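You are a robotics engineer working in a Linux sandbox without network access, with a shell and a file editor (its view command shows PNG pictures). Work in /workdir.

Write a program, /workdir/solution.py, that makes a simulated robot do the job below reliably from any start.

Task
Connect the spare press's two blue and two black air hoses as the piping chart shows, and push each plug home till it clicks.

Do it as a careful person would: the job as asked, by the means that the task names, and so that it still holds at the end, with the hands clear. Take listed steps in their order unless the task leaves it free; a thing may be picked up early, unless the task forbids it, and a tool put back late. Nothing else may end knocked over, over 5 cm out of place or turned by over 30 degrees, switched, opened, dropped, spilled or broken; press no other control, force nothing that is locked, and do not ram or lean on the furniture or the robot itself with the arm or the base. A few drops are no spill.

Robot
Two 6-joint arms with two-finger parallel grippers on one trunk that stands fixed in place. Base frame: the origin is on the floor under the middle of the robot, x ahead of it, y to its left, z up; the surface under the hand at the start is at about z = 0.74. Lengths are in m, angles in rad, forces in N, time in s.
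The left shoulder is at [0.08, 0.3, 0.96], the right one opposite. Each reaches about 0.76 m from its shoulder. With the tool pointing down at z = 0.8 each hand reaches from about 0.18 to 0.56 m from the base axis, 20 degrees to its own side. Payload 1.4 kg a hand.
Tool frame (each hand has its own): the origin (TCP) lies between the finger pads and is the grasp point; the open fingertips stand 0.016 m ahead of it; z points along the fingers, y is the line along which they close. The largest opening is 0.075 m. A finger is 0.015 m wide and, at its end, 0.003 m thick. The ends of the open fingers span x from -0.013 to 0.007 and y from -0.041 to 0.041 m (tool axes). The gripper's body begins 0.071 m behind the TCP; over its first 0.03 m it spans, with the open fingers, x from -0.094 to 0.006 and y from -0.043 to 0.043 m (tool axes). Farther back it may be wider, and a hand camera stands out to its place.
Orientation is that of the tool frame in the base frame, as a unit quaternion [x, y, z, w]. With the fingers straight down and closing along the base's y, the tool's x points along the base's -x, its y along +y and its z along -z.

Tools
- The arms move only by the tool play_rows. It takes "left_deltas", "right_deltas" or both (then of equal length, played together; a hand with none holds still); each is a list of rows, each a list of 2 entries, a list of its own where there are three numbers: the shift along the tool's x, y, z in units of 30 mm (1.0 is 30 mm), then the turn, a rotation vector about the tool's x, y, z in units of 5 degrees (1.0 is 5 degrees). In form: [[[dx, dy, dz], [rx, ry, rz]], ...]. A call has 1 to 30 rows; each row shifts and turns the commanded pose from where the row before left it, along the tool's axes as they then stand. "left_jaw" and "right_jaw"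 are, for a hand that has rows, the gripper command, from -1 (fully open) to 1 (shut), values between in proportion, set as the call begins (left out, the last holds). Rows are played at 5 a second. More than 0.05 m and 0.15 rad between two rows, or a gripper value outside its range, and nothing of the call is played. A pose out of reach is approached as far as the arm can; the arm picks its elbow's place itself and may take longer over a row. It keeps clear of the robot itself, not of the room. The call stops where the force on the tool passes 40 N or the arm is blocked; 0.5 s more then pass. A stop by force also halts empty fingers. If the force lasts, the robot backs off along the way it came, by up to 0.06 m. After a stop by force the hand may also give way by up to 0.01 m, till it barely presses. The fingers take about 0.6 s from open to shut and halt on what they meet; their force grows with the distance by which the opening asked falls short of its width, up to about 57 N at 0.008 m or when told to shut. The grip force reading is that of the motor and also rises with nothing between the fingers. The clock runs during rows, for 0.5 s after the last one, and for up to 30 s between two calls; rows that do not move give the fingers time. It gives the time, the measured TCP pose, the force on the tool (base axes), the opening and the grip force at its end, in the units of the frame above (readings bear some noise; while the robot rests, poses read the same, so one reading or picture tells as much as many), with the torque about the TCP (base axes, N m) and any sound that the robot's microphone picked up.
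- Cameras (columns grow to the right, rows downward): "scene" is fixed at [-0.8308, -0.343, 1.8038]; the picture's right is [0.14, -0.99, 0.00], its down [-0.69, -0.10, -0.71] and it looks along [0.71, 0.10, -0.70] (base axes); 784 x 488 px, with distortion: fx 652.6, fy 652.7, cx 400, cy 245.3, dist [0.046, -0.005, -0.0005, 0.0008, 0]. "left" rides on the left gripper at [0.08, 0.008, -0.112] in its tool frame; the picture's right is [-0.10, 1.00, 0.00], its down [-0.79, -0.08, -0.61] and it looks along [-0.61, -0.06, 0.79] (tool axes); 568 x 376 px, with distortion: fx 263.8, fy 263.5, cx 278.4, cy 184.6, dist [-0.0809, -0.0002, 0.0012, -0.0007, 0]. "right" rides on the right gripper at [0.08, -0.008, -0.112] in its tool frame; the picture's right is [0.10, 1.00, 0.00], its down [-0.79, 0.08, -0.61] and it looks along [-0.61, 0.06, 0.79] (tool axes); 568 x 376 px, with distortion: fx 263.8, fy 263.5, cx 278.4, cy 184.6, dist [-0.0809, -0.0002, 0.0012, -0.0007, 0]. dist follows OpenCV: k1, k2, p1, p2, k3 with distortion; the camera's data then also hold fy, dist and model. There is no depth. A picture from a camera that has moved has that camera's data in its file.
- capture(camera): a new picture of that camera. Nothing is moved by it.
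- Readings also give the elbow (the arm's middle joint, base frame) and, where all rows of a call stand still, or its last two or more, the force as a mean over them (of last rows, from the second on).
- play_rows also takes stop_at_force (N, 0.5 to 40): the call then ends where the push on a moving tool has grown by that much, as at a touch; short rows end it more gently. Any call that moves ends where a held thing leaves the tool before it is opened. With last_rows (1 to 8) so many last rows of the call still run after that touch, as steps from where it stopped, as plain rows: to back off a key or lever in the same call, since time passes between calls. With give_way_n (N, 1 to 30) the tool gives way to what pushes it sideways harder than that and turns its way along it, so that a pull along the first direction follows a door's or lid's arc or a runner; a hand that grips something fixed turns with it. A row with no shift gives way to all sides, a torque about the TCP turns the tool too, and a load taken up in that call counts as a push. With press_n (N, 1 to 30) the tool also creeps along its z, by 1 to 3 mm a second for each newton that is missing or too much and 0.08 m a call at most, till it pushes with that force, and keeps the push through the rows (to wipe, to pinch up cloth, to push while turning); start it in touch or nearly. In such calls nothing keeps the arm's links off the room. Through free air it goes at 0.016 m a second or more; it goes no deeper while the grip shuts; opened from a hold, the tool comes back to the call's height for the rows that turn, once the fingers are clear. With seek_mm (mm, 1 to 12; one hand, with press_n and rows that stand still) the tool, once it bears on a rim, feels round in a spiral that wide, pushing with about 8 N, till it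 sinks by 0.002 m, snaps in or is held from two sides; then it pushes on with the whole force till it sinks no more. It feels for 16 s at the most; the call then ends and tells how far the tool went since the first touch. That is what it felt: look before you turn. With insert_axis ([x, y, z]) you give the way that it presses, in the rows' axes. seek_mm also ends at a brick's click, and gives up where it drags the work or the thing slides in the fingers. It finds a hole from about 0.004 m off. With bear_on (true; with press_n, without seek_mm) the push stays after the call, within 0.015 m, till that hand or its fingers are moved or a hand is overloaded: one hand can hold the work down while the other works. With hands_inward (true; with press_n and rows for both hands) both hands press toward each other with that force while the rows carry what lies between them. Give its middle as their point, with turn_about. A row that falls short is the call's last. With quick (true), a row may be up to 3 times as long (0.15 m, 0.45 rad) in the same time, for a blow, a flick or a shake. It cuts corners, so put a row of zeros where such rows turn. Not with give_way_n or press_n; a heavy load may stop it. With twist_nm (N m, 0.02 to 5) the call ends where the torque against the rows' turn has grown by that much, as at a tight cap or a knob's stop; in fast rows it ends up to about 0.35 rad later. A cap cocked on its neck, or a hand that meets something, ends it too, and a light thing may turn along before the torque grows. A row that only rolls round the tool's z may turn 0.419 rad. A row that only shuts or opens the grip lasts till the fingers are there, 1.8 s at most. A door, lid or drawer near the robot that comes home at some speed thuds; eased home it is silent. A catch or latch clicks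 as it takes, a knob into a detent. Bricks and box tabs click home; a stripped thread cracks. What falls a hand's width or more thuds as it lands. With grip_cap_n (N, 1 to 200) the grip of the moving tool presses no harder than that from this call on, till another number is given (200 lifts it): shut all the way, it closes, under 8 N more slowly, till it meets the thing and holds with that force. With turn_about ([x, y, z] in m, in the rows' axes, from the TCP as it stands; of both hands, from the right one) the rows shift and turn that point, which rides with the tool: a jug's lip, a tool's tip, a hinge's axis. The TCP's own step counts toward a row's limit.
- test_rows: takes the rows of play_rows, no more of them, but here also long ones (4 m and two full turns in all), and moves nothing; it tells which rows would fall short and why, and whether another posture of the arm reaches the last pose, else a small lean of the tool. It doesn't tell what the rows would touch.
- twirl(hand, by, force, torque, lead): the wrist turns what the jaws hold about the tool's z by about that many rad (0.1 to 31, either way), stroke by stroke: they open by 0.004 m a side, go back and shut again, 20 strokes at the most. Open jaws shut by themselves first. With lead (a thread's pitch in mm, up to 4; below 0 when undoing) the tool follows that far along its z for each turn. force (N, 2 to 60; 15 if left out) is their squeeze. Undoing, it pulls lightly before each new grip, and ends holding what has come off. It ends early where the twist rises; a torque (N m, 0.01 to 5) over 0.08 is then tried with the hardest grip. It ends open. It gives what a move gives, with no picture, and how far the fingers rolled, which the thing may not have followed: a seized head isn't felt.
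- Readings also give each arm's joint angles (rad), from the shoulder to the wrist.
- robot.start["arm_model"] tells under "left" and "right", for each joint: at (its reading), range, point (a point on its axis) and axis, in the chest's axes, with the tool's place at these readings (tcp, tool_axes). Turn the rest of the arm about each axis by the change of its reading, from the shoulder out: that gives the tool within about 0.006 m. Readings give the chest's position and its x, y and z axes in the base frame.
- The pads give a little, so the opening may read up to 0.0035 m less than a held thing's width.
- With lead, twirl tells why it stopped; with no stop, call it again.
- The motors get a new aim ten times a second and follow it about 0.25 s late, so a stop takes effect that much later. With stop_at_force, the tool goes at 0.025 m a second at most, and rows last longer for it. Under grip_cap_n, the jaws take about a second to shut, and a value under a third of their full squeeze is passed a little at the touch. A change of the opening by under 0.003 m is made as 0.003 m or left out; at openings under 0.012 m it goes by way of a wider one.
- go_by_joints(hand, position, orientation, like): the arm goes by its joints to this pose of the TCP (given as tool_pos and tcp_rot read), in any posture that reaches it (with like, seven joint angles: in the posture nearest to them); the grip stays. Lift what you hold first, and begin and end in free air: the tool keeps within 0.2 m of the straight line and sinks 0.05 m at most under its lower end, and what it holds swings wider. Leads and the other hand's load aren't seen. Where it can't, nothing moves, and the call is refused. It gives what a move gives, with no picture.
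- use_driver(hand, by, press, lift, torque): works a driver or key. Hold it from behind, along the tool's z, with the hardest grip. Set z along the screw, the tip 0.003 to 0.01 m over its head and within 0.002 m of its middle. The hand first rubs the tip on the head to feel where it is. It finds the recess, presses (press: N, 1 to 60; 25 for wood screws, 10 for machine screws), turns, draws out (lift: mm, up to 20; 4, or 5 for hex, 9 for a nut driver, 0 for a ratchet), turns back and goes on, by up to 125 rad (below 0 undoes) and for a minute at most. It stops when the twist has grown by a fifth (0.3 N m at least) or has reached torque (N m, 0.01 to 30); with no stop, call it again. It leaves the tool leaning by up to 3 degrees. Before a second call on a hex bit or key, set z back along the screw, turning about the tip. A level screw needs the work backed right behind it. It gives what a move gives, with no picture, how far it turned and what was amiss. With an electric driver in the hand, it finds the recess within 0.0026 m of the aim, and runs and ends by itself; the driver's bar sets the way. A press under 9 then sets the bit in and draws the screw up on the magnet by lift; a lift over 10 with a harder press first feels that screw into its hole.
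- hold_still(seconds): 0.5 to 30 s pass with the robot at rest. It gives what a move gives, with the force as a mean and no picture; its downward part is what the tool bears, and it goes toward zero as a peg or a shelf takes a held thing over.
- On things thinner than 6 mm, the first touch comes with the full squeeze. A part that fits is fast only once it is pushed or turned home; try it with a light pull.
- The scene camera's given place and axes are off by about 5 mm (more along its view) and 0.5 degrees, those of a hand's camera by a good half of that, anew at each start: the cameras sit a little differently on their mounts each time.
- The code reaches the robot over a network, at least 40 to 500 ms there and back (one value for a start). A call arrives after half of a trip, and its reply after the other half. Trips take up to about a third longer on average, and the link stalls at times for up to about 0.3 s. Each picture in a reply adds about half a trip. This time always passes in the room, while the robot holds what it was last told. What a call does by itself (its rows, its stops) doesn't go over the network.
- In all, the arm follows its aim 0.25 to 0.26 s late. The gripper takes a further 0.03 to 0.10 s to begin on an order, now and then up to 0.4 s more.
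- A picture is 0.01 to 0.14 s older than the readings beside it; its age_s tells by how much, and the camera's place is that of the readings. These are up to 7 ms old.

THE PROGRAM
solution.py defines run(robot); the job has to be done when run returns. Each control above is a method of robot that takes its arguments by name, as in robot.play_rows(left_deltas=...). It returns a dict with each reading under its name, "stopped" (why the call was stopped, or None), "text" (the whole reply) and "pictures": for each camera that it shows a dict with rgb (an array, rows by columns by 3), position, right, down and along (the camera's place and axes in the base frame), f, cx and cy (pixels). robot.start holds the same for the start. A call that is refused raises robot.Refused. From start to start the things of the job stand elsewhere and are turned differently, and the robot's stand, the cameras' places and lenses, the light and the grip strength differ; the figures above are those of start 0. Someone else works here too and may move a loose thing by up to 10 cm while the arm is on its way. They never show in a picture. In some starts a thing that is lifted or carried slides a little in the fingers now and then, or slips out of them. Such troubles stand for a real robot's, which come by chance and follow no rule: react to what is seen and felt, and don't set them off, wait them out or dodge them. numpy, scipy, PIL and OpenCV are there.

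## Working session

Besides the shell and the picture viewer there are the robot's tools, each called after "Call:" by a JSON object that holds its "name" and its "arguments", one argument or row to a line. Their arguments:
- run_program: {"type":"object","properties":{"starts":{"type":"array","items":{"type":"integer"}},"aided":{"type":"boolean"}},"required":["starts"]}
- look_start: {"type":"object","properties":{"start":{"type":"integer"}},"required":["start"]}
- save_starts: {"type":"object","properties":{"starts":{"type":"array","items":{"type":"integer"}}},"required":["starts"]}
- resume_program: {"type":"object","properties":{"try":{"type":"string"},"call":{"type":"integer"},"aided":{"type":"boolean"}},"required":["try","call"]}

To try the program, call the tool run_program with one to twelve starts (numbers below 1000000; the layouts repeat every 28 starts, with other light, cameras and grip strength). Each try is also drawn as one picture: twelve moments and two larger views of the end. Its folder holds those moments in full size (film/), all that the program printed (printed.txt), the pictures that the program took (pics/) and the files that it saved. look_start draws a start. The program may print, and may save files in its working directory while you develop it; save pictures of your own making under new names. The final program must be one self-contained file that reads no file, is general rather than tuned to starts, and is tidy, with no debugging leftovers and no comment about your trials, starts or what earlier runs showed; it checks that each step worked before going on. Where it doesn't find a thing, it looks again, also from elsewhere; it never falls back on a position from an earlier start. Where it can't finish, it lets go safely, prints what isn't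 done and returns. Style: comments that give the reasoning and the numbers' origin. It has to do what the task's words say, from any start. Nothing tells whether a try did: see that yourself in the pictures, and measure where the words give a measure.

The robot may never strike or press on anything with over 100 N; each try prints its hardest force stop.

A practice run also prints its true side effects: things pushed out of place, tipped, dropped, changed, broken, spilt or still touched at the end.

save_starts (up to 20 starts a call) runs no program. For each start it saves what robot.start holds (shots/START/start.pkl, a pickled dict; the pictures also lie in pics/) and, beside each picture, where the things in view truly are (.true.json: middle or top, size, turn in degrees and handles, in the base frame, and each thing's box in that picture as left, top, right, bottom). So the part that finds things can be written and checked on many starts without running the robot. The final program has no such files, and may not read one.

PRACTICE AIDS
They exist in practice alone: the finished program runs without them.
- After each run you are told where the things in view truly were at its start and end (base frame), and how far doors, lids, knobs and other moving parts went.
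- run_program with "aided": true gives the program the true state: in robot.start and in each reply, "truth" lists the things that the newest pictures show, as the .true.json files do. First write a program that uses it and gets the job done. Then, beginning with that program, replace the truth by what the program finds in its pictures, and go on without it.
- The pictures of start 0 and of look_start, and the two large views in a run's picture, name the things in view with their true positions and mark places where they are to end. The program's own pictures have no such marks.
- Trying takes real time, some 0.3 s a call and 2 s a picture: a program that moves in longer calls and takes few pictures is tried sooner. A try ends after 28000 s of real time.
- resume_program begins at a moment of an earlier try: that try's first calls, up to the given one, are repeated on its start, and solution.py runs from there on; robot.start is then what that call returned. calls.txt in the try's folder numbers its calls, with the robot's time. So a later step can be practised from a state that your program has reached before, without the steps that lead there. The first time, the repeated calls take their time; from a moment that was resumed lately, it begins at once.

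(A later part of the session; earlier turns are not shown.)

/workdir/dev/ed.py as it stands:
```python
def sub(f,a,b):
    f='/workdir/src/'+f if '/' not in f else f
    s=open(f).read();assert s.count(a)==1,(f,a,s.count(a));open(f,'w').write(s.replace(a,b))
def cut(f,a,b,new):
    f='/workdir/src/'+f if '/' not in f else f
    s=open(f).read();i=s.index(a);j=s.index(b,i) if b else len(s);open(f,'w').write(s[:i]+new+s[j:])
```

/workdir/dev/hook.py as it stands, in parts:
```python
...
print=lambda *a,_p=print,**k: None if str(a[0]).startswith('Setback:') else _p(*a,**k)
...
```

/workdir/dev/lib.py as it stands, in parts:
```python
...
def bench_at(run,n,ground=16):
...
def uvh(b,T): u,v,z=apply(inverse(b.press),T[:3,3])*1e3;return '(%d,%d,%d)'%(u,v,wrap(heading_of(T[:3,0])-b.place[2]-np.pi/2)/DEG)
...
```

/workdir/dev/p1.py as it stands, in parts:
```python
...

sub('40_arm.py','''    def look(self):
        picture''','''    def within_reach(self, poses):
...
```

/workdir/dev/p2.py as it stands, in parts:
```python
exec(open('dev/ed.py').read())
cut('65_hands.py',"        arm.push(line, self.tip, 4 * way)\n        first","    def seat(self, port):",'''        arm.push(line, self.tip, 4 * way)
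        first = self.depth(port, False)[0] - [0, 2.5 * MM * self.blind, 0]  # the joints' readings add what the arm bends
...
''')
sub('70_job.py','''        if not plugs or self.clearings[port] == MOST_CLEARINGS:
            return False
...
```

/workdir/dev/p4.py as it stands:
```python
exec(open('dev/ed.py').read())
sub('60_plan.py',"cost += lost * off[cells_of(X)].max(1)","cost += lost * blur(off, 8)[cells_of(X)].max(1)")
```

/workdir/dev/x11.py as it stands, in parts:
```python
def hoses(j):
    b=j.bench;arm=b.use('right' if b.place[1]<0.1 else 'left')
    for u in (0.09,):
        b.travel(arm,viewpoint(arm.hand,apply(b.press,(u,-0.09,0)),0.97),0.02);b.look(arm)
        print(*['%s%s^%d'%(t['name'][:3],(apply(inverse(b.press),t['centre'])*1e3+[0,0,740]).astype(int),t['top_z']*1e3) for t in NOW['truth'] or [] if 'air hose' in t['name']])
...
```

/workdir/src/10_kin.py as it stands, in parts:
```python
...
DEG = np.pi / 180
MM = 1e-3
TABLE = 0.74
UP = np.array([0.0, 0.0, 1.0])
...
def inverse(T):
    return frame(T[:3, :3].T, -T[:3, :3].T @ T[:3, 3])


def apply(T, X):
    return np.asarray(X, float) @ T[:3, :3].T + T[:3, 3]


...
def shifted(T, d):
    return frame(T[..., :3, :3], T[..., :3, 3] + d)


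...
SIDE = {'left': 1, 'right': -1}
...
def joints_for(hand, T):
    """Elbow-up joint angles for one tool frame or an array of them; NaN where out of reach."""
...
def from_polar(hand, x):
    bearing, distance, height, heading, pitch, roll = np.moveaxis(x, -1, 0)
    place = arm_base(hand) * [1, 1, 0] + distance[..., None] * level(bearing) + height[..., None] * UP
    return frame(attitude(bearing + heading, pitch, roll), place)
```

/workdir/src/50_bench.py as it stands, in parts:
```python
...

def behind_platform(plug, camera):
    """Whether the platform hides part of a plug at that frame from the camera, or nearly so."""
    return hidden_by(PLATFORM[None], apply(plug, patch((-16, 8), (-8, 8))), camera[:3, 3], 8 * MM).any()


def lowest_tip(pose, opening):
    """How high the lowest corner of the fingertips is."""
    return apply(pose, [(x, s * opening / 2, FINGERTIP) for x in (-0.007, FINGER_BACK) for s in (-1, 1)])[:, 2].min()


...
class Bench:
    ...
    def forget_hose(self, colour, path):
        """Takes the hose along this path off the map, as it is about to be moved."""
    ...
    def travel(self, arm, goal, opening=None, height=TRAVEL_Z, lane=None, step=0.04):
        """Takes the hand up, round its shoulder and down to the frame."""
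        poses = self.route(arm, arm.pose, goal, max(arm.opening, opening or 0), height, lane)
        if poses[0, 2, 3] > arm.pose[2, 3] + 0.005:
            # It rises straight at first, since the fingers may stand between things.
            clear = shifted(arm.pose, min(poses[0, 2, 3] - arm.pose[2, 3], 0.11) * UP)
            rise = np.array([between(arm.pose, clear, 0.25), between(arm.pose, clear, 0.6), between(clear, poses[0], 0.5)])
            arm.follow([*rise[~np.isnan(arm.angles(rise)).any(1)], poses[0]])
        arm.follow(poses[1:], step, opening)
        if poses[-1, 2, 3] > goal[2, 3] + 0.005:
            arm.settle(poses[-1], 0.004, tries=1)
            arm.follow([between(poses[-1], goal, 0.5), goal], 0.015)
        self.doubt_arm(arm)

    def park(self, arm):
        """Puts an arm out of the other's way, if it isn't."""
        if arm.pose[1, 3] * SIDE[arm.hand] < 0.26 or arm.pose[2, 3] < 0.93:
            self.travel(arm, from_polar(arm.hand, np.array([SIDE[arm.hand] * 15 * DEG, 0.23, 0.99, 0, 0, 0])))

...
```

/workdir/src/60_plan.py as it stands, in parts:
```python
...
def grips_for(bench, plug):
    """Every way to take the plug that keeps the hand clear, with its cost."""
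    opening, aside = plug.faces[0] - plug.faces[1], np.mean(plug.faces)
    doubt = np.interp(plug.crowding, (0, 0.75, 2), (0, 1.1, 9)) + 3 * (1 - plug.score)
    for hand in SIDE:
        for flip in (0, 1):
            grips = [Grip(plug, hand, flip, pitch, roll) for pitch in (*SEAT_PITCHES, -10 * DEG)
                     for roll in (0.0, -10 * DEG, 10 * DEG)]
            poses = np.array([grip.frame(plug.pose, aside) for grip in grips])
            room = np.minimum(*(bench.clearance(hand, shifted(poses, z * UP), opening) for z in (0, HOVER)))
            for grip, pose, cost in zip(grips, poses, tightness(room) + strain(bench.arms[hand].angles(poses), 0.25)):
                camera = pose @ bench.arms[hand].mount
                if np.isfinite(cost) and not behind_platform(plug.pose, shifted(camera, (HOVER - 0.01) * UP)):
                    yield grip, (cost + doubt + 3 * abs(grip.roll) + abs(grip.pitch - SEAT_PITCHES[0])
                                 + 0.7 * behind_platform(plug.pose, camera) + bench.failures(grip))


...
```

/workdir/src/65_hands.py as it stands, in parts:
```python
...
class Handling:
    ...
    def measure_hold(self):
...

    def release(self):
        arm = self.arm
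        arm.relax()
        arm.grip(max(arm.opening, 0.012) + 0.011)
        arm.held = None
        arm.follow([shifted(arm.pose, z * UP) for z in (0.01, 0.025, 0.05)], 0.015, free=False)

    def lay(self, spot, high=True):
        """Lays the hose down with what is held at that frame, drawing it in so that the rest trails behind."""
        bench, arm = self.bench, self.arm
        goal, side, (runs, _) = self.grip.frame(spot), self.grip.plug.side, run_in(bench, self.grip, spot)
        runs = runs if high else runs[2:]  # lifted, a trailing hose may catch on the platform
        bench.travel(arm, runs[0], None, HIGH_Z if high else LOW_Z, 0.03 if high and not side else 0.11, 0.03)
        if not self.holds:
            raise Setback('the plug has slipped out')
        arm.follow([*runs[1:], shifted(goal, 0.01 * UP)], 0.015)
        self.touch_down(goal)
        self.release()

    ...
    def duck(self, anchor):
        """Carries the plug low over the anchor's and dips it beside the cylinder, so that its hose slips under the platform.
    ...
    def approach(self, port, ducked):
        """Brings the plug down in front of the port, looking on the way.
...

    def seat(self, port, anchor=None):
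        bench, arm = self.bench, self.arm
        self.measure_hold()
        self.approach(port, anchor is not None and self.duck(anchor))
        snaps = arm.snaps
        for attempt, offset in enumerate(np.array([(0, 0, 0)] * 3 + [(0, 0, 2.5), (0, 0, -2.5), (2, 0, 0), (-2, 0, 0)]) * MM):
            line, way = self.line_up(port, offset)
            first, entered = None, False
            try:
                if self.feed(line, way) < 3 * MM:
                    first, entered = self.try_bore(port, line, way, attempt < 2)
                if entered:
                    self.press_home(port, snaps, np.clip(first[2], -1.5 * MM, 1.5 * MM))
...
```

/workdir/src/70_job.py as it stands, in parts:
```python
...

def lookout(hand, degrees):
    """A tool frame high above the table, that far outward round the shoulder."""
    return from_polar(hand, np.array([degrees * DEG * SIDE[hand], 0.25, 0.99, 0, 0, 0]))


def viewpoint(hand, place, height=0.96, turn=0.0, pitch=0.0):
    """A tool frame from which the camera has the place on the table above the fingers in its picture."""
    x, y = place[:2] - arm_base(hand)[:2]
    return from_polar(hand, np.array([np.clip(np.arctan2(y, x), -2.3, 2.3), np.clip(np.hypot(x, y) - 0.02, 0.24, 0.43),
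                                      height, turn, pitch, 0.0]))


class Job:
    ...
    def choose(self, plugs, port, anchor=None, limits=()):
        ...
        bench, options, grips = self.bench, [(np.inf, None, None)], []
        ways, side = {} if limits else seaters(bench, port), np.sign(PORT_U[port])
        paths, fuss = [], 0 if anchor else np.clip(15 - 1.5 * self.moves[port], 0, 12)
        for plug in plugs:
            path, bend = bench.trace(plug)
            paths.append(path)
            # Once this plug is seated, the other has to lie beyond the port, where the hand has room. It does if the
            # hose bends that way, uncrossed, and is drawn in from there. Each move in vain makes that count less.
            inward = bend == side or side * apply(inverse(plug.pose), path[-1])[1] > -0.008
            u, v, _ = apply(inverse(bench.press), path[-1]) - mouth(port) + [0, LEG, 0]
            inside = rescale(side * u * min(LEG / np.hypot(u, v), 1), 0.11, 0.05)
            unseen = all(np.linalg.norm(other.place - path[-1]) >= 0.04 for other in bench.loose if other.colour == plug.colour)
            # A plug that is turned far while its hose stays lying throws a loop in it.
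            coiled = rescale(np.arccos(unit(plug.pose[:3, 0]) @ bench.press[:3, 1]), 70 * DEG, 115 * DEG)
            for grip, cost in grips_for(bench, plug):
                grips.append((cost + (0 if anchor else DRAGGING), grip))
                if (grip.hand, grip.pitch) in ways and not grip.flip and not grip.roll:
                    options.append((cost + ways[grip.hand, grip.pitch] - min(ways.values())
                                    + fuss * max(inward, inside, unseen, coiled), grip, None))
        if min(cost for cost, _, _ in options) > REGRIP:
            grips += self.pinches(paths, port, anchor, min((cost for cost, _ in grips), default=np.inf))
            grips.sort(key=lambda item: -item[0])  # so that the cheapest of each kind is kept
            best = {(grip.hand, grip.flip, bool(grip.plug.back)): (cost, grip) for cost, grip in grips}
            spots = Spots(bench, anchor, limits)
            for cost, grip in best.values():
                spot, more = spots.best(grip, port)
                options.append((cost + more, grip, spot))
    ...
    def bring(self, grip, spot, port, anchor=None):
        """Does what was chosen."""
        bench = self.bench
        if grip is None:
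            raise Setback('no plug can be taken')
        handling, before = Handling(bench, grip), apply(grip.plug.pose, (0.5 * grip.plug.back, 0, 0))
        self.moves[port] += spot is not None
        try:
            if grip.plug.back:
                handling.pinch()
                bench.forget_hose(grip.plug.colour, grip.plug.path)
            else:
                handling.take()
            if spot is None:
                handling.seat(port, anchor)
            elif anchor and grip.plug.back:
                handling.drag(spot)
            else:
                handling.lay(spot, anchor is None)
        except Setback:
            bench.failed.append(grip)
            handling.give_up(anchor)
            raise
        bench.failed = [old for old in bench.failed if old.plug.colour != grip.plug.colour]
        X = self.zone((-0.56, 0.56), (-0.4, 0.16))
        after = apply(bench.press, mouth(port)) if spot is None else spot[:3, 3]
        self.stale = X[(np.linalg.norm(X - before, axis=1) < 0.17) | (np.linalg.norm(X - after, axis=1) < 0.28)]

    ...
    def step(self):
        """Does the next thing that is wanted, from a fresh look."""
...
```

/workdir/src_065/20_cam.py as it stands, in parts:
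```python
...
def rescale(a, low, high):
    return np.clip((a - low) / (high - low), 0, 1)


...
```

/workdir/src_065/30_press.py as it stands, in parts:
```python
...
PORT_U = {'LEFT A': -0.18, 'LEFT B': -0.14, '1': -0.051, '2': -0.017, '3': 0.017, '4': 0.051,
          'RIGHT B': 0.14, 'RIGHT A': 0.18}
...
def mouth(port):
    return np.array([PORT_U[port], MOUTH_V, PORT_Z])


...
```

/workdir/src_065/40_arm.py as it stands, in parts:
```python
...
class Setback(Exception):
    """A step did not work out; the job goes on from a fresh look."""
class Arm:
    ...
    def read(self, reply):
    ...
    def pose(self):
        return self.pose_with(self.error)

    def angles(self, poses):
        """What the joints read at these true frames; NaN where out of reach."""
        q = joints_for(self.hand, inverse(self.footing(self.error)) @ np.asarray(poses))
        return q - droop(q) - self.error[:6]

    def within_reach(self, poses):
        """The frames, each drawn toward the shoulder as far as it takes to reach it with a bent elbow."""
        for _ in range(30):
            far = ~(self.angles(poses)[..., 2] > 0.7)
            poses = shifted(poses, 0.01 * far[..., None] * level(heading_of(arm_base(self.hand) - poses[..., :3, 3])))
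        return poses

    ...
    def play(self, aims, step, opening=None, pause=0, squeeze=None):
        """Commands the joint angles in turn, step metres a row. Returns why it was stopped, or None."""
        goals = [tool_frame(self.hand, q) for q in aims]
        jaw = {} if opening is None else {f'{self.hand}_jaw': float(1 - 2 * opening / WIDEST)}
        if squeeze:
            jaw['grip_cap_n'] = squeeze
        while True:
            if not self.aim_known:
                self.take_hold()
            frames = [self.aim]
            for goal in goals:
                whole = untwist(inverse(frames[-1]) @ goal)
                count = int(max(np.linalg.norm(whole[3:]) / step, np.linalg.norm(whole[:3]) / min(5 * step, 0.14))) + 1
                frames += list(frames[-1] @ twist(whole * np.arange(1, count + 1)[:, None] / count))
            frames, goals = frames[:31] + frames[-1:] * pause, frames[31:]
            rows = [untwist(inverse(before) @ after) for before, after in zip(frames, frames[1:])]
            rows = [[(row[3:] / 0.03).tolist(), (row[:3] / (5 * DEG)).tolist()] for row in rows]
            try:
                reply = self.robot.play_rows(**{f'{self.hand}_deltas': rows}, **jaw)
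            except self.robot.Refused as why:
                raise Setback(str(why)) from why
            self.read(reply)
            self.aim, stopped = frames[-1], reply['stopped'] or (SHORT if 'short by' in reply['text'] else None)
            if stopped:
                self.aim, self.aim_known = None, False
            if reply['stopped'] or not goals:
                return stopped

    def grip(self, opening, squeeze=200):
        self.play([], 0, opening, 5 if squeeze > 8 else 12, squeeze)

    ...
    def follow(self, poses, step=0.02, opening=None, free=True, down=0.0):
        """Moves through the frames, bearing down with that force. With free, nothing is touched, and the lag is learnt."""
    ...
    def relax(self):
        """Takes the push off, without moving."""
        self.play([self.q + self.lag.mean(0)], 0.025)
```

```bash
cd /workdir && cat > /tmp/e.py <<'E'
exec(open('/workdir/dev/ed.py').read())
# parking
sub('50_bench.py',"""        if arm.pose[1, 3] * SIDE[arm.hand] < 0.26 or arm.pose[2, 3] < 0.93:
            self.travel(arm, from_polar(arm.hand, np.array([SIDE[arm.hand] * 15 * DEG, 0.23, 0.99, 0, 0, 0])))""",
"""        if arm.pose[1, 3] * SIDE[arm.hand] < 0.42 or arm.pose[2, 3] < 0.93:
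            self.travel(arm, lookout(arm.hand, 45))""")
cut('70_job.py','def lookout(','def viewpoint(','')
sub('50_bench.py','''def behind_platform(''','''def lookout(hand, degrees):
    """A tool frame high above the table, that far outward round the shoulder."""
    return from_polar(hand, np.array([degrees * DEG * SIDE[hand], 0.24, 0.99, 0, 0, 0]))


def behind_platform(''')
# reach
sub('40_arm.py','''    def within_reach(self, poses):''','''    def reachable(self, poses):
        return poses[~np.isnan(self.angles(poses)).any(1)]

    def within_reach(self, poses):''')
sub('50_bench.py',"arm.follow([*rise[~np.isnan(arm.angles(rise)).any(1)], poses[0]])","arm.follow([*arm.reachable(rise), poses[0]])")
cut('65_hands.py','    def release(self):','    def lay(self','''    def release(self):
        arm = self.arm
        arm.relax()
        if arm.held is not None or arm.opening < 0.016:
            arm.grip(max(arm.opening, 0.012) + 0.011)
        arm.held = None
        rise = shifted(arm.pose, np.outer((0.01, 0.025, 0.05), UP))
        arm.follow([*arm.reachable(rise[:2]), arm.within_reach(rise[2])], 0.015, free=False)

''')
sub('40_arm.py',"""                count = int(max(np.linalg.norm(whole[3:]) / step, np.linalg.norm(whole[:3]) / min(5 * step, 0.14))) + 1
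""","""                # Nearly stretched, the elbow has far to go for a short way, and the hand dips if that is hurried.
                bend = np.nan_to_num(np.ptp(joints_for(self.hand, np.array([frames[-1], goal]))[:, 2]))
                count = int(max(np.linalg.norm(whole[3:]) / step, np.linalg.norm(whole[:3]) / min(5 * step, 0.14),
                                bend / (5 * step))) + 1
""")
# seated legs
sub('60_plan.py',"""    doubt = np.interp(plug.crowding, (0, 0.75, 2), (0, 1.1, 9)) + 3 * (1 - plug.score)
""","""    # Behind a seated plug its hose stays up at the port's height, and a finger that presses on it pulls the plug out.
    to_seated = min((np.linalg.norm((apply(bench.press, mouth(port) - [0, 0.05, 0]) - plug.place)[:2])
                     for port in bench.plugged), default=1)
    doubt = np.interp(plug.crowding, (0, 0.75, 2), (0, 1.1, 9)) + 3 * (1 - plug.score) + 10 * rescale(to_seated, 0.046, 0.03)
""")
sub('65_hands.py',"""                break
        bench.forget_hose(""","""                break
        if lowest_tip(arm.pose, arm.opening) > TABLE + 8 * MM:  # higher than on a flat hose: shutting might kink one
            raise Setback('the fingers rest on something')
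        bench.forget_hose(""")
sub('65_hands.py',"""        self.measure_hold()
        self.approach(port, anchor is not None and self.duck(anchor))
""","""        self.listen()
        self.measure_hold()
        self.approach(port, anchor is not None and self.duck(anchor))
        self.listen()
""")
sub('65_hands.py',"""    def seat(self, port""",'''    def listen(self):
        """If the hose's other plug has come out, seating this one would leave that lying among the seated hoses."""
        if self.arm.pops:
            raise Setback('a plug was heard to pop out')

    def seat(self, port''')
sub('70_job.py',"""            inward = bend == side or side * apply(inverse(plug.pose), path[-1])[1] > -0.008
""","""            crossed = np.interp(side * apply(inverse(plug.pose), path[-1])[1], (-0.012, -0.004, 0.06), (0, 0.5, 1))
""")
sub('70_job.py',"max(inward, inside, unseen, coiled)","max(bend == side, crossed, inside, unseen, coiled)")
E
python3 /tmp/e.py && sh dev/build.sh && cat > dev/d10.py <<'E'
exec(open('/workdir/dev/lib.py').read())
# what the next step would do at RUN:n with moves count k (RUN:n:k)
class Stop(Exception): pass
def fake(s,grip,spot,port,anchor=None):
    print('  ',port,grip and (uvh(b,grip.plug.pose),grip.hand,grip.flip,round(grip.pitch/DEG),'back %.3f'%grip.plug.back),'SEAT' if spot is None else uvh(b,spot));raise Stop
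Job.bring=fake;Job.make_room=lambda s:None;Job.survey=lambda s,c:None
for spec in sys.argv[1:]:
    run,n,k=spec.split(':');job,b=bench_at(run,int(n));print(spec,' '.join(p.colour[2]+uvh(b,p.pose) for p in b.loose))
    job.moves=dict.fromkeys(PORT_U,int(k))
    try: job.step()
    except Stop: pass
E
python3 dev/d10.py 073_start188:941:1 073_start188:986:2 073_start188:1020:3 073_start188:1063:4 073_start188:1273:0 073_start188:1353:0 073_start174:981:4 073_start174:1021:5; sh dev/s.sh 073_start170 | uniq -f1 | cut -c1-150; sh dev/s.sh 073_start192 | uniq -f1 | cut -c1-150
```

```text
073_start188:941:1 
   LEFT A None SEAT
073_start188:986:2 u(-385,-58,-17) u(-379,-123,10)
   LEFT A ('(-448,-216,24)', 'right', 0, 12, 'back 0.170') (-309,-127,29)
073_start188:1020:3 u(-283,-19,29) u(-312,44,3)
   LEFT A ('(-310,-130,40)', 'right', 0, 12, 'back 0.170') (-440,-209,0)
073_start188:1063:4 u(-352,-66,-24) u(-364,-124,3)
   LEFT A ('(-437,-213,15)', 'right', 0, 12, 'back 0.170') (-309,-127,29)
073_start188:1273:0 u(-206,-132,37)
   1 ('(-206,-132,37)', 'right', 0, 6, 'back 0.000') SEAT
073_start188:1353:0 u(-208,-100,40)
   1 ('(-154,-163,35)', 'right', 0, -10, 'back 0.084') (-318,-221,75)
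073_start174:981:4 u(-368,-48,-6) u(-383,-61,0)
   LEFT A ('(-400,-223,17)', 'left', 0, 12, 'back 0.170') (-520,-210,0)
073_start174:1021:5 u(-472,-58,-8) u(-448,-57,-23)
   LEFT A ('(-526,-216,16)', 'left', 0, 12, 'back 0.170') (-400,-170,0)

[44] take black (-369,-261,-10) left p-10 c0.00 | PINCH 0.164 | lay (-520,-124,0) 
[85] take black (-329,0,-13) left p12 c0.00 | seat LEFT B | snap
[156] take black (-276,-149,51) left p12 c0.00 | seat 3 | snap
[224] take blue (266,-41,113) right p6 c0.34 | PINCH 0.17 | lay (-131,-211,45) 
[269] take blue (34,-147,-167) left p-10 c0.50 | PINCH 0.17 | !! the fingers hold no hose, or more than one 
[310] take blue (71,-102,55) left p12 roll -10 c0.16 | PINCH 0.17 | !! the hose is not where it was 
[337] take blue (42,-168,90) left flip 1 p12 c0.26 | PINCH 0.164 | lay (-504,-207,-45) 
[383] take blue (255,-52,162) right flip 1 p12 c0.52 | PINCH 0.17 | lay (519,-127,29) 
[427] take blue (416,0,44) right p18 c0.20 | seat RIGHT A | snap
[497] take blue (292,-121,-36) right p12 c0.11 | seat 2 | snap
[564] take black (-519,-137,30) left p12 c0.00 | PINCH 0.17 | lay (-152,-239,59) 
[608] take black (-268,-136,55) left flip 1 p-10 c0.17 | lay (-320,-240,90) 
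[654] take black (-252,-237,97) right p24 roll -10 c0.00 | PINCH 0.068 | lay (359,-107,0) 
[703] take black (412,-209,-10) right p12 c0.02 | PINCH 0.17 | lay (479,-210,0) 
[738] take black (403,-59,18) right p12 c0.44 | seat RIGHT B | snap
[804] take black (255,-125,-45) right p12 c0.00 | seat 4 | snap
[867] take blue (-486,-227,-53) left p12 c0.16 | PINCH 0.164 | lay (-278,-148,14) 
[908] take blue (-312,-191,75) left p12 c0.34 | PINCH 0.17 | lay (-520,-209,0) 
[947] take blue (-349,-125,-51) left p12 c0.15 | seat LEFT A | snap
[1015] take blue (-289,-149,25) left p12 c0.02 | seat 1 | snap

[44] take blue (272,-234,-169) right flip 1 p-10 c0.08 | lay (280,-76,-89) PULL 0.22
[116] take black (-262,13,-10) left p12 c0.01 | seat LEFT B | snap
[182] take black (-273,-135,44) left p12 c0.11 | seat 3 | snap
[262] take blue (268,-63,-102) right p12 c0.06 | PINCH 0.17 | lay (-70,-240,90) 
[310] take blue (-3,-260,-44) left p-10 c0.18 | PINCH 0.17 | lay (-171,-211,45) 
[357] take blue (338,-143,129) right flip 1 p12 c0.15 | PINCH 0.17 | lay (508,-131,45) 
[405] take blue (522,-121,32) right p12 c0.18 | PINCH 0.17 | lay (442,-313,14) 
[442] take blue (347,-197,18) right p12 c0.03 | seat RIGHT A | snap
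[506] take blue (324,-133,-54) right p12 c0.03 | seat 2 | snap
[618] take black (-428,-107,18) left p12 c0.02 | PINCH 0.17 | lay (6,-197,-105) 
[669] take black (159,-294,-127) right flip 1 p0 c0.00 | lay (359,-79,45) 
[718] take black (544,-191,54) right p12 c0.11 | PINCH 0.148 | lay (243,-212,-14) 
[761] take black (300,-71,-26) right p12 c0.01 | seat RIGHT B | snap
[821] take black (311,-121,-48) right p12 c0.00 | seat 4 | snap
[912] !! no plug can be taken ['<module>', 'run', 'work', 'step', 'begin_hose', 'bring'] 
[951] take blue (-118,-276,137) left flip 1 p-10 c0.10 | PINCH 0.17 | lay (-548,-131,-45) 
[1000] take blue (-544,-73,-27) left p12 c0.03 | PINCH 0.17 | lay (-309,-127,29) 
[1045] take blue (-257,-155,-70) left p12 c0.09 | PINCH 0.17 | lay (-277,-73,14) 
[1086] take blue (-417,6,56) left p12 c0.03 | seat LEFT A | snap
[1150] take blue (-338,-172,16) left p6 c0.15 | seat 1 | !! does not go into port 1  | lay (-320,-120,45) low
[1268] take blue (-312,-122,10) left p12 c0.37 | seat 1 | snap
```

Call:
{"name": "run_program", "arguments": {
  "starts": [48,168,169,171,173,178,180,182,183,185,187,190],
  "aided": true
}}

```text
start 48: the program ran to its end; ended at 1651 s after 1014 calls; force stops 0; side effects: none; picture: runs/074_start48/film.png
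truly, at the start (base frame, m): blue air hose middle [-0.049, -0.499, 0.744]; blue hose plug middle [-0.148, -0.442, 0.747], turned -134.0 degrees; blue hose plug middle [-0.122, -0.412, 0.747], turned -141.0 degrees; blue air hose middle [0.088, -0.589, 0.745]; blue hose plug middle [-0.025, -0.569, 0.747], turned -119.0 degrees; blue hose plug middle [-0.011, -0.532, 0.747], turned 11.0 degrees; black air hose middle [0.375, -0.022, 0.744]; black hose plug middle [0.488, -0.028, 0.747], turned 74.0 degrees; black hose plug middle [0.479, -0.068, 0.747], turned 66.0 degrees; black air hose middle [0.357, -0.106, 0.744]; black hose plug middle [0.468, -0.128, 0.747], turned 66.0 degrees; black hose plug middle [0.453, -0.166, 0.747], turned 58.0 degrees; spare press middle [0.272, -0.431, 0.789], turned -123.0 degrees; piping chart middle [0.445, -0.609, 0.873], turned -138.0 degrees
truly, at the end (base frame, m): blue air hose middle [0.128, -0.435, 0.774]; blue hose plug middle [0.143, -0.564, 0.786], turned 42.0 degrees; blue hose plug middle [0.254, -0.404, 0.786], turned 59.0 degrees; blue air hose middle [0.228, -0.304, 0.776]; blue hose plug middle [0.346, -0.271, 0.786], turned 61.0 degrees; blue hose plug middle [0.275, -0.375, 0.786], turned 54.0 degrees; black air hose middle [0.104, -0.441, 0.778]; black hose plug middle [0.165, -0.532, 0.786], turned 52.0 degrees; black hose plug middle [0.216, -0.46, 0.786], turned 56.0 degrees; black air hose middle [0.204, -0.32, 0.766]; black hose plug middle [0.236, -0.43, 0.785], turned 48.0 degrees; black hose plug middle [0.324, -0.303, 0.785], turned 57.0 degrees; spare press middle [0.303, -0.458, 0.787], turned -125.0 degrees; piping chart middle [0.455, -0.616, 0.873], turned -135.0 degrees
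All eight plugs have clicked home.
cpu 102 moves 3 shift [-3.  8. 37.]

start 168: the program ran to its end; ended at 1218 s after 748 calls; force stops 0; side effects: none; picture: runs/074_start168/film.png
truly, at the start (base frame, m): blue air hose middle [-0.107, -0.56, 0.744]; blue hose plug middle [-0.157, -0.459, 0.747], turned -166.0 degrees; blue hose plug middle [-0.117, -0.447, 0.747], turned -175.0 degrees; blue air hose middle [0.079, -0.566, 0.744]; blue hose plug middle [-0.007, -0.492, 0.747], turned -143.0 degrees; blue hose plug middle [0.026, -0.466, 0.747], turned -152.0 degrees; black air hose middle [0.493, -0.056, 0.744]; black hose plug middle [0.587, -0.12, 0.747], turned 42.0 degrees; black hose plug middle [0.557, -0.15, 0.747], turned 34.0 degrees; black air hose middle [0.328, -0.044, 0.744]; black hose plug middle [0.431, -0.091, 0.747], turned 52.0 degrees; black hose plug middle [0.407, -0.125, 0.747], turned 44.0 degrees; spare press middle [0.329, -0.386, 0.787], turned -123.0 degrees; piping chart middle [0.461, -0.59, 0.873], turned -131.0 degrees
truly, at the end (base frame, m): blue air hose middle [0.255, -0.214, 0.775]; blue hose plug middle [0.307, -0.317, 0.786], turned 57.0 degrees; blue hose plug middle [0.37, -0.206, 0.785], turned 61.0 degrees; blue air hose middle [0.167, -0.388, 0.777]; blue hose plug middle [0.191, -0.516, 0.786], turned 54.0 degrees; blue hose plug middle [0.289, -0.347, 0.786], turned 63.0 degrees; black air hose middle [0.142, -0.395, 0.782]; black hose plug middle [0.211, -0.482, 0.786], turned 58.0 degrees; black hose plug middle [0.255, -0.406, 0.786], turned 61.0 degrees; black air hose middle [0.232, -0.263, 0.769]; black hose plug middle [0.273, -0.375, 0.785], turned 54.0 degrees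; black hose plug middle [0.35, -0.241, 0.785], turned 62.0 degrees; spare press middle [0.342, -0.396, 0.787], turned -120.0 degrees; piping chart middle [0.461, -0.59, 0.873], turned -131.0 degrees
All eight plugs have clicked home.
cpu 78 moves 3 shift [ 3. -5. 15.]

start 169: the program ran to its end; ended at 1892 s after 960 calls; force stops 0; side effects: none; picture: runs/074_start169/film.png
truly, at the start (base frame, m): blue air hose middle [0.4, 0.07, 0.744]; blue hose plug middle [0.344, -0.029, 0.747], turned -47.0 degrees; blue hose plug middle [0.314, -0.002, 0.747], turned -51.0 degrees; blue air hose middle [0.464, 0.17, 0.745]; blue hose plug middle [0.391, 0.084, 0.747], turned -53.0 degrees; blue hose plug middle [0.366, 0.116, 0.747], turned -61.0 degrees; black air hose middle [-0.085, 0.634, 0.746]; black hose plug middle [-0.022, 0.729, 0.747], turned 133.0 degrees; black hose plug middle [0.007, 0.7, 0.747], turned 125.0 degrees; black air hose middle [-0.041, 0.572, 0.744]; black hose plug middle [0.051, 0.639, 0.747], turned 112.0 degrees; black hose plug middle [0.068, 0.601, 0.747], turned 105.0 degrees; spare press middle [0.278, 0.456, 0.787], turned -37.0 degrees; piping chart middle [0.438, 0.612, 0.873], turned -48.0 degrees
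truly, at the end (base frame, m): blue air hose middle [0.103, 0.419, 0.774]; blue hose plug middle [0.212, 0.457, 0.786], turned 137.0 degrees; blue hose plug middle [0.11, 0.534, 0.786], turned 143.0 degrees; blue air hose middle [0.266, 0.309, 0.777]; blue hose plug middle [0.395, 0.318, 0.786], turned 136.0 degrees; blue hose plug middle [0.24, 0.435, 0.786], turned 146.0 degrees; black air hose middle [0.266, 0.286, 0.781]; black hose plug middle [0.363, 0.341, 0.786], turned 139.0 degrees; black hose plug middle [0.293, 0.395, 0.786], turned 143.0 degrees; black air hose middle [0.148, 0.393, 0.773]; black hose plug middle [0.266, 0.416, 0.785], turned 138.0 degrees; black hose plug middle [0.142, 0.509, 0.785], turned 145.0 degrees; spare press middle [0.295, 0.482, 0.787], turned -37.0 degrees; piping chart middle [0.44, 0.615, 0.873], turned -47.0 degrees
All eight plugs have clicked home.
cpu 105 moves 6 shift [ 3. -2. 38.]

start 171: the program ran to its end; ended at 1463 s after 744 calls; force stops 0; side effects: air hose black1 is still touched; picture: runs/074_start171/film.png
truly, at the start (base frame, m): blue air hose middle [-0.06, -0.519, 0.744]; blue hose plug middle [-0.172, -0.507, 0.747], turned -109.0 degrees; blue hose plug middle [-0.161, -0.467, 0.747], turned -117.0 degrees; blue air hose middle [0.088, -0.678, 0.744]; blue hose plug middle [0.022, -0.587, 0.747], turned -157.0 degrees; blue hose plug middle [0.059, -0.569, 0.747], turned -165.0 degrees; black air hose middle [0.493, -0.056, 0.744]; black hose plug middle [0.588, -0.12, 0.747], turned 43.0 degrees; black hose plug middle [0.558, -0.149, 0.747], turned 35.0 degrees; black air hose middle [0.415, -0.084, 0.744]; black hose plug middle [0.492, -0.168, 0.747], turned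 30.0 degrees; black hose plug middle [0.457, -0.189, 0.747], turned 22.0 degrees; spare press middle [0.308, -0.402, 0.787], turned -130.0 degrees; piping chart middle [0.434, -0.576, 0.873], turned -134.0 degrees
truly, at the end (base frame, m): blue air hose middle [0.247, -0.235, 0.778]; blue hose plug middle [0.295, -0.34, 0.786], turned 56.0 degrees; blue hose plug middle [0.364, -0.232, 0.786], turned 58.0 degrees; blue air hose middle [0.153, -0.414, 0.784]; blue hose plug middle [0.17, -0.532, 0.786], turned 51.0 degrees; blue hose plug middle [0.275, -0.369, 0.786], turned 61.0 degrees; black air hose middle [0.125, -0.453, 0.8]; black hose plug middle [0.191, -0.5, 0.786], turned 56.0 degrees; black hose plug middle [0.239, -0.426, 0.786], turned 60.0 degrees; black air hose middle [0.222, -0.282, 0.772]; black hose plug middle [0.258, -0.396, 0.785], turned 51.0 degrees; black hose plug middle [0.342, -0.266, 0.785], turned 60.0 degrees; spare press middle [0.326, -0.421, 0.787], turned -123.0 degrees; piping chart middle [0.442, -0.58, 0.873], turned -131.0 degrees
All eight plugs have clicked home.
cpu 85 moves 3 shift [ 7.  8. 25.]

start 173: the program ran to its end; ended at 1294 s after 784 calls; force stops 0; side effects: none; picture: runs/074_start173/film.png
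truly, at the start (base frame, m): blue air hose middle [0.045, -0.657, 0.744]; black air hose middle [0.493, -0.056, 0.744]; black hose plug middle [0.587, -0.12, 0.747], turned 42.0 degrees; black hose plug middle [0.557, -0.15, 0.747], turned 34.0 degrees; black air hose middle [0.392, -0.084, 0.744]; black hose plug middle [0.486, -0.148, 0.747], turned 42.0 degrees; black hose plug middle [0.456, -0.177, 0.747], turned 34.0 degrees; spare press middle [0.325, -0.383, 0.787], turned -128.0 degrees; piping chart middle [0.483, -0.569, 0.873], turned -143.0 degrees
truly, at the end (base frame, m): blue air hose middle [0.261, -0.223, 0.78]; blue hose plug middle [0.314, -0.325, 0.786], turned 60.0 degrees; blue hose plug middle [0.377, -0.213, 0.786], turned 61.0 degrees; blue air hose middle [0.175, -0.397, 0.778]; blue hose plug middle [0.199, -0.524, 0.786], turned 54.0 degrees; blue hose plug middle [0.296, -0.355, 0.786], turned 63.0 degrees; black air hose middle [0.151, -0.403, 0.784]; black hose plug middle [0.219, -0.491, 0.786], turned 59.0 degrees; black hose plug middle [0.263, -0.414, 0.786], turned 61.0 degrees; black air hose middle [0.238, -0.272, 0.774]; black hose plug middle [0.28, -0.383, 0.785], turned 55.0 degrees; black hose plug middle [0.357, -0.249, 0.785], turned 63.0 degrees; spare press middle [0.349, -0.404, 0.787], turned -120.0 degrees; piping chart middle [0.496, -0.578, 0.873], turned -139.0 degrees
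All eight plugs have clicked home.
cpu 89 moves 5 shift [ 9.  2. 32.]

start 178: the program ran to its end; ended at 1626 s after 1067 calls; force stops 0; side effects: none; picture: runs/074_start178/film.png
truly, at the start (base frame, m): blue air hose middle [0.307, -0.311, 0.744]; blue hose plug middle [0.212, -0.373, 0.747], turned -71.0 degrees; blue hose plug middle [0.198, -0.335, 0.747], turned -78.0 degrees; blue air hose middle [0.387, -0.285, 0.747]; blue hose plug middle [0.295, -0.355, 0.747], turned -66.0 degrees; blue hose plug middle [0.28, -0.314, 0.747], turned -77.0 degrees; black air hose middle [0.388, 0.409, 0.744]; black hose plug middle [0.5, 0.43, 0.747], turned 87.0 degrees; black hose plug middle [0.5, 0.389, 0.747], turned 80.0 degrees; black air hose middle [0.26, 0.288, 0.744]; black hose plug middle [0.373, 0.299, 0.747], turned 82.0 degrees; black hose plug middle [0.369, 0.257, 0.747], turned 74.0 degrees; spare press middle [0.5, -0.011, 0.787], turned -87.0 degrees
truly, at the end (base frame, m): blue air hose middle [0.35, -0.095, 0.78]; blue hose plug middle [0.44, -0.193, 0.786], turned 86.0 degrees; blue hose plug middle [0.429, 0.001, 0.786], turned 96.0 degrees; blue air hose middle [0.331, 0.082, 0.776]; blue hose plug middle [0.42, 0.164, 0.786], turned -84.0 degrees; blue hose plug middle [0.427, 0.036, 0.787], turned -87.0 degrees; black air hose middle [0.337, -0.125, 0.773]; black hose plug middle [0.433, -0.067, 0.786], turned -84.0 degrees; black hose plug middle [0.438, -0.154, 0.786], turned -88.0 degrees; black air hose middle [0.337, 0.04, 0.766]; black hose plug middle [0.431, -0.031, 0.785], turned 87.0 degrees; black hose plug middle [0.422, 0.124, 0.785], turned 96.0 degrees
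All eight plugs have clicked home.
cpu 110 moves 9 shift [-0.  0. -1.]

start 180: the program ran to its end; ended at 1583 s after 796 calls; force stops 0; side effects: none; picture: runs/074_start180/film.png
truly, at the start (base frame, m): blue air hose middle [-0.042, -0.516, 0.745]; blue hose plug middle [-0.157, -0.52, 0.747], turned -100.0 degrees; blue hose plug middle [-0.149, -0.479, 0.747], turned -108.0 degrees; blue air hose middle [0.048, -0.619, 0.747]; blue hose plug middle [-0.048, -0.557, 0.747], turned -138.0 degrees; blue hose plug middle [-0.005, -0.516, 0.752], turned -150.0 degrees; black air hose middle [0.493, -0.057, 0.746]; black hose plug middle [0.588, -0.12, 0.747], turned 43.0 degrees; black hose plug middle [0.559, -0.148, 0.747], turned 35.0 degrees; black air hose middle [0.4, -0.035, 0.744]; black hose plug middle [0.473, -0.122, 0.747], turned 25.0 degrees; black hose plug middle [0.436, -0.142, 0.747], turned 19.0 degrees; spare press middle [0.322, -0.415, 0.787], turned -134.0 degrees; piping chart middle [0.467, -0.553, 0.873], turned -135.0 degrees
truly, at the end (base frame, m): blue air hose middle [0.175, -0.417, 0.776]; blue hose plug middle [0.187, -0.546, 0.786], turned 47.0 degrees; blue hose plug middle [0.301, -0.389, 0.786], turned 58.0 degrees; blue air hose middle [0.282, -0.252, 0.781]; blue hose plug middle [0.322, -0.36, 0.785], turned 48.0 degrees; blue hose plug middle [0.397, -0.256, 0.786], turned 55.0 degrees; black air hose middle [0.151, -0.423, 0.782]; black hose plug middle [0.21, -0.515, 0.786], turned 53.0 degrees; black hose plug middle [0.262, -0.444, 0.786], turned 55.0 degrees; black air hose middle [0.253, -0.299, 0.772]; black hose plug middle [0.282, -0.415, 0.785], turned 47.0 degrees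; black hose plug middle [0.373, -0.289, 0.785], turned 57.0 degrees; spare press middle [0.349, -0.443, 0.787], turned -126.0 degrees; piping chart middle [0.483, -0.561, 0.873], turned -130.0 degrees
All eight plugs have clicked home.
cpu 95 moves 4 shift [ 8. -0. 41.]

start 182: the program ran to its end; ended at 1628 s after 924 calls; force stops 0; side effects: none; picture: runs/074_start182/film.png
truly, at the start (base frame, m): blue air hose middle [-0.002, -0.52, 0.747]; blue hose plug middle [-0.102, -0.465, 0.747], turned -132.0 degrees; blue hose plug middle [-0.074, -0.436, 0.747], turned -140.0 degrees; blue air hose middle [0.037, -0.56, 0.747]; blue hose plug middle [-0.066, -0.509, 0.747], turned -131.0 degrees; blue hose plug middle [-0.038, -0.479, 0.747], turned -138.0 degrees; black air hose middle [0.493, -0.056, 0.744]; black hose plug middle [0.587, -0.12, 0.747], turned 42.0 degrees; black hose plug middle [0.557, -0.15, 0.747], turned 34.0 degrees; black air hose middle [0.386, -0.106, 0.744]; black hose plug middle [0.489, -0.154, 0.747], turned 52.0 degrees; black hose plug middle [0.465, -0.187, 0.747], turned 44.0 degrees; spare press middle [0.275, -0.437, 0.787], turned -129.0 degrees; piping chart middle [0.441, -0.594, 0.873], turned -135.0 degrees
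truly, at the end (base frame, m): blue air hose middle [0.229, -0.266, 0.775]; blue hose plug middle [0.267, -0.372, 0.786], turned 50.0 degrees; blue hose plug middle [0.345, -0.271, 0.785], turned 53.0 degrees; blue air hose middle [0.121, -0.424, 0.776]; blue hose plug middle [0.127, -0.555, 0.786], turned 47.0 degrees; blue hose plug middle [0.246, -0.4, 0.786], turned 55.0 degrees; black air hose middle [0.096, -0.427, 0.781]; black hose plug middle [0.151, -0.524, 0.786], turned 50.0 degrees; black hose plug middle [0.205, -0.454, 0.786], turned 53.0 degrees; black air hose middle [0.2, -0.309, 0.771]; black hose plug middle [0.226, -0.426, 0.785], turned 46.0 degrees; black hose plug middle [0.32, -0.303, 0.785], turned 55.0 degrees; spare press middle [0.292, -0.456, 0.787], turned -128.0 degrees; piping chart middle [0.454, -0.6, 0.873], turned -131.0 degrees
All eight plugs have clicked home.
cpu 89 moves 4 shift [ 1.  4. 24.]

start 183: the program ran to its end; ended at 3244 s after 1772 calls; force stops 0; side effects: none; picture: runs/074_start183/film.png
truly, at the start (base frame, m): blue air hose middle [0.333, -0.373, 0.744]; blue hose plug middle [0.227, -0.335, 0.747], turned -123.0 degrees; blue hose plug middle [0.248, -0.299, 0.747], turned -131.0 degrees; blue air hose middle [0.541, -0.354, 0.744]; blue hose plug middle [0.434, -0.316, 0.747], turned -122.0 degrees; blue hose plug middle [0.455, -0.281, 0.747], turned -130.0 degrees; black air hose middle [0.388, 0.409, 0.744]; black hose plug middle [0.5, 0.43, 0.747], turned 87.0 degrees; black hose plug middle [0.5, 0.388, 0.747], turned 79.0 degrees; black air hose middle [0.347, 0.261, 0.744]; black hose plug middle [0.442, 0.323, 0.747], turned 110.0 degrees; black hose plug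 middle [0.457, 0.285, 0.747], turned 102.0 degrees; spare press middle [0.537, 0.003, 0.787], turned -91.0 degrees
truly, at the end (base frame, m): blue air hose middle [0.373, 0.12, 0.776]; blue hose plug middle [0.468, 0.056, 0.785], turned 82.0 degrees; blue hose plug middle [0.471, 0.184, 0.785], turned 89.0 degrees; blue air hose middle [0.38, -0.073, 0.777]; blue hose plug middle [0.462, -0.174, 0.786], turned 82.0 degrees; blue hose plug middle [0.467, 0.02, 0.786], turned 92.0 degrees; black air hose middle [0.361, -0.093, 0.782]; black hose plug middle [0.463, -0.135, 0.786], turned 85.0 degrees; black hose plug middle [0.465, -0.047, 0.786], turned 90.0 degrees; black air hose middle [0.376, 0.067, 0.771]; black hose plug middle [0.466, -0.012, 0.785], turned 81.0 degrees; black hose plug middle [0.47, 0.143, 0.785], turned 91.0 degrees
All eight plugs have clicked home.
cpu 216 moves 28 shift [ 0. -0.  0.]

start 185: the program ran to its end; ended at 1543 s after 961 calls; force stops 0; side effects: none; picture: runs/074_start185/film.png
truly, at the start (base frame, m): blue air hose middle [0.489, 0.115, 0.744]; blue hose plug middle [0.425, 0.022, 0.747], turned -48.0 degrees; blue hose plug middle [0.396, 0.052, 0.747], turned -56.0 degrees; blue air hose middle [0.321, 0.157, 0.744]; blue hose plug middle [0.279, 0.052, 0.747], turned -35.0 degrees; blue hose plug middle [0.244, 0.074, 0.747], turned -43.0 degrees; black air hose middle [-0.085, 0.635, 0.744]; black hose plug middle [-0.021, 0.729, 0.747], turned 132.0 degrees; black hose plug middle [0.008, 0.699, 0.747], turned 125.0 degrees; black air hose middle [-0.018, 0.567, 0.744]; black hose plug middle [0.033, 0.668, 0.747], turned 140.0 degrees; black hose plug middle [0.066, 0.643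, 0.747], turned 132.0 degrees; spare press middle [0.269, 0.469, 0.787], turned -53.0 degrees; piping chart middle [0.457, 0.597, 0.873], turned -45.0 degrees
truly, at the end (base frame, m): blue air hose middle [0.22, 0.336, 0.777]; blue hose plug middle [0.344, 0.301, 0.786], turned 117.0 degrees; blue hose plug middle [0.237, 0.463, 0.786], turned 128.0 degrees; blue air hose middle [0.102, 0.492, 0.778]; blue hose plug middle [0.217, 0.493, 0.786], turned 122.0 degrees; blue hose plug middle [0.146, 0.599, 0.786], turned 125.0 degrees; black air hose middle [0.215, 0.31, 0.782]; black hose plug middle [0.323, 0.334, 0.786], turned 121.0 degrees; black hose plug middle [0.274, 0.407, 0.786], turned 124.0 degrees; black air hose middle [0.136, 0.449, 0.771]; black hose plug middle [0.254, 0.436, 0.785], turned 117.0 degrees; black hose plug middle [0.168, 0.565, 0.785], turned 126.0 degrees; spare press middle [0.304, 0.489, 0.787], turned -56.0 degrees; piping chart middle [0.464, 0.6, 0.873], turned -47.0 degrees
All eight plugs have clicked home.
cpu 100 moves 4 shift [-1.  1. 39.]

start 187: the program ran to its end; ended at 2863 s after 1374 calls; force stops 0; side effects: none; picture: runs/074_start187/film.png
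truly, at the start (base frame, m): blue air hose middle [0.343, -0.315, 0.747]; blue hose plug middle [0.253, -0.383, 0.747], turned -64.0 degrees; blue hose plug middle [0.234, -0.347, 0.747], turned -63.0 degrees; blue air hose middle [0.472, -0.265, 0.747]; blue hose plug middle [0.359, -0.252, 0.747], turned -107.0 degrees; blue hose plug middle [0.375, -0.207, 0.747], turned -119.0 degrees; black air hose middle [0.388, 0.409, 0.744]; black hose plug middle [0.5, 0.43, 0.747], turned 87.0 degrees; black hose plug middle [0.5, 0.388, 0.747], turned 80.0 degrees; black air hose middle [0.375, 0.264, 0.744]; black hose plug middle [0.48, 0.306, 0.747], turned 99.0 degrees; black hose plug middle [0.489, 0.265, 0.747], turned 91.0 degrees; spare press middle [0.519, 0.024, 0.787], turned -85.0 degrees
truly, at the end (base frame, m): blue air hose middle [0.344, 0.122, 0.773]; blue hose plug middle [0.435, 0.197, 0.786], turned 114.0 degrees; blue hose plug middle [0.446, 0.07, 0.785], turned 98.0 degrees; blue air hose middle [0.381, -0.063, 0.772]; blue hose plug middle [0.45, 0.034, 0.786], turned 101.0 degrees; blue hose plug middle [0.467, -0.159, 0.785], turned 84.0 degrees; black air hose middle [0.359, -0.086, 0.777]; black hose plug middle [0.464, -0.12, 0.786], turned 93.0 degrees; black hose plug middle [0.456, -0.033, 0.786], turned 96.0 degrees; black air hose middle [0.353, 0.072, 0.773]; black hose plug middle [0.452, 0.002, 0.785], turned 87.0 degrees; black hose plug middle [0.438, 0.157, 0.785], turned 98.0 degrees
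All eight plugs have clicked home.
cpu 175 moves 19 shift [ 0. -3. -0.]

start 190: the program ran to its end; ended at 1416 s after 864 calls; force stops 0; side effects: none; picture: runs/074_start190/film.png
truly, at the start (base frame, m): blue air hose middle [0.08, -0.681, 0.744]; blue hose plug middle [-0.029, -0.651, 0.747], turned -118.0 degrees; blue hose plug middle [-0.01, -0.614, 0.747], turned -127.0 degrees; blue air hose middle [0.005, -0.516, 0.744]; blue hose plug middle [-0.108, -0.501, 0.747], turned -110.0 degrees; blue hose plug middle [-0.095, -0.462, 0.747], turned -118.0 degrees; black air hose middle [0.493, -0.056, 0.744]; black hose plug middle [0.587, -0.12, 0.747], turned 42.0 degrees; black hose plug middle [0.557, -0.15, 0.747], turned 34.0 degrees; black air hose middle [0.397, -0.138, 0.744]; black hose plug middle [0.485, -0.211, 0.747], turned 37.0 degrees; black hose plug middle [0.452, -0.238, 0.747], turned 29.0 degrees; spare press middle [0.29, -0.431, 0.787], turned -130.0 degrees; piping chart middle [0.445, -0.58, 0.873], turned -137.0 degrees
truly, at the end (base frame, m): blue air hose middle [0.133, -0.429, 0.777]; blue hose plug middle [0.145, -0.552, 0.786], turned 49.0 degrees; blue hose plug middle [0.255, -0.392, 0.786], turned 60.0 degrees; blue air hose middle [0.233, -0.256, 0.776]; blue hose plug middle [0.276, -0.363, 0.786], turned 52.0 degrees; blue hose plug middle [0.348, -0.257, 0.785], turned 57.0 degrees; black air hose middle [0.106, -0.427, 0.783]; black hose plug middle [0.167, -0.52, 0.786], turned 53.0 degrees; black hose plug middle [0.218, -0.447, 0.786], turned 56.0 degrees; black air hose middle [0.205, -0.303, 0.773]; black hose plug middle [0.237, -0.418, 0.785], turned 47.0 degrees;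 black hose plug middle [0.325, -0.291, 0.785], turned 58.0 degrees; spare press middle [0.305, -0.445, 0.787], turned -125.0 degrees; piping chart middle [0.451, -0.583, 0.873], turned -136.0 degrees
All eight plugs have clicked home.
cpu 97 moves 5 shift [ 5.  3. 21.]
```

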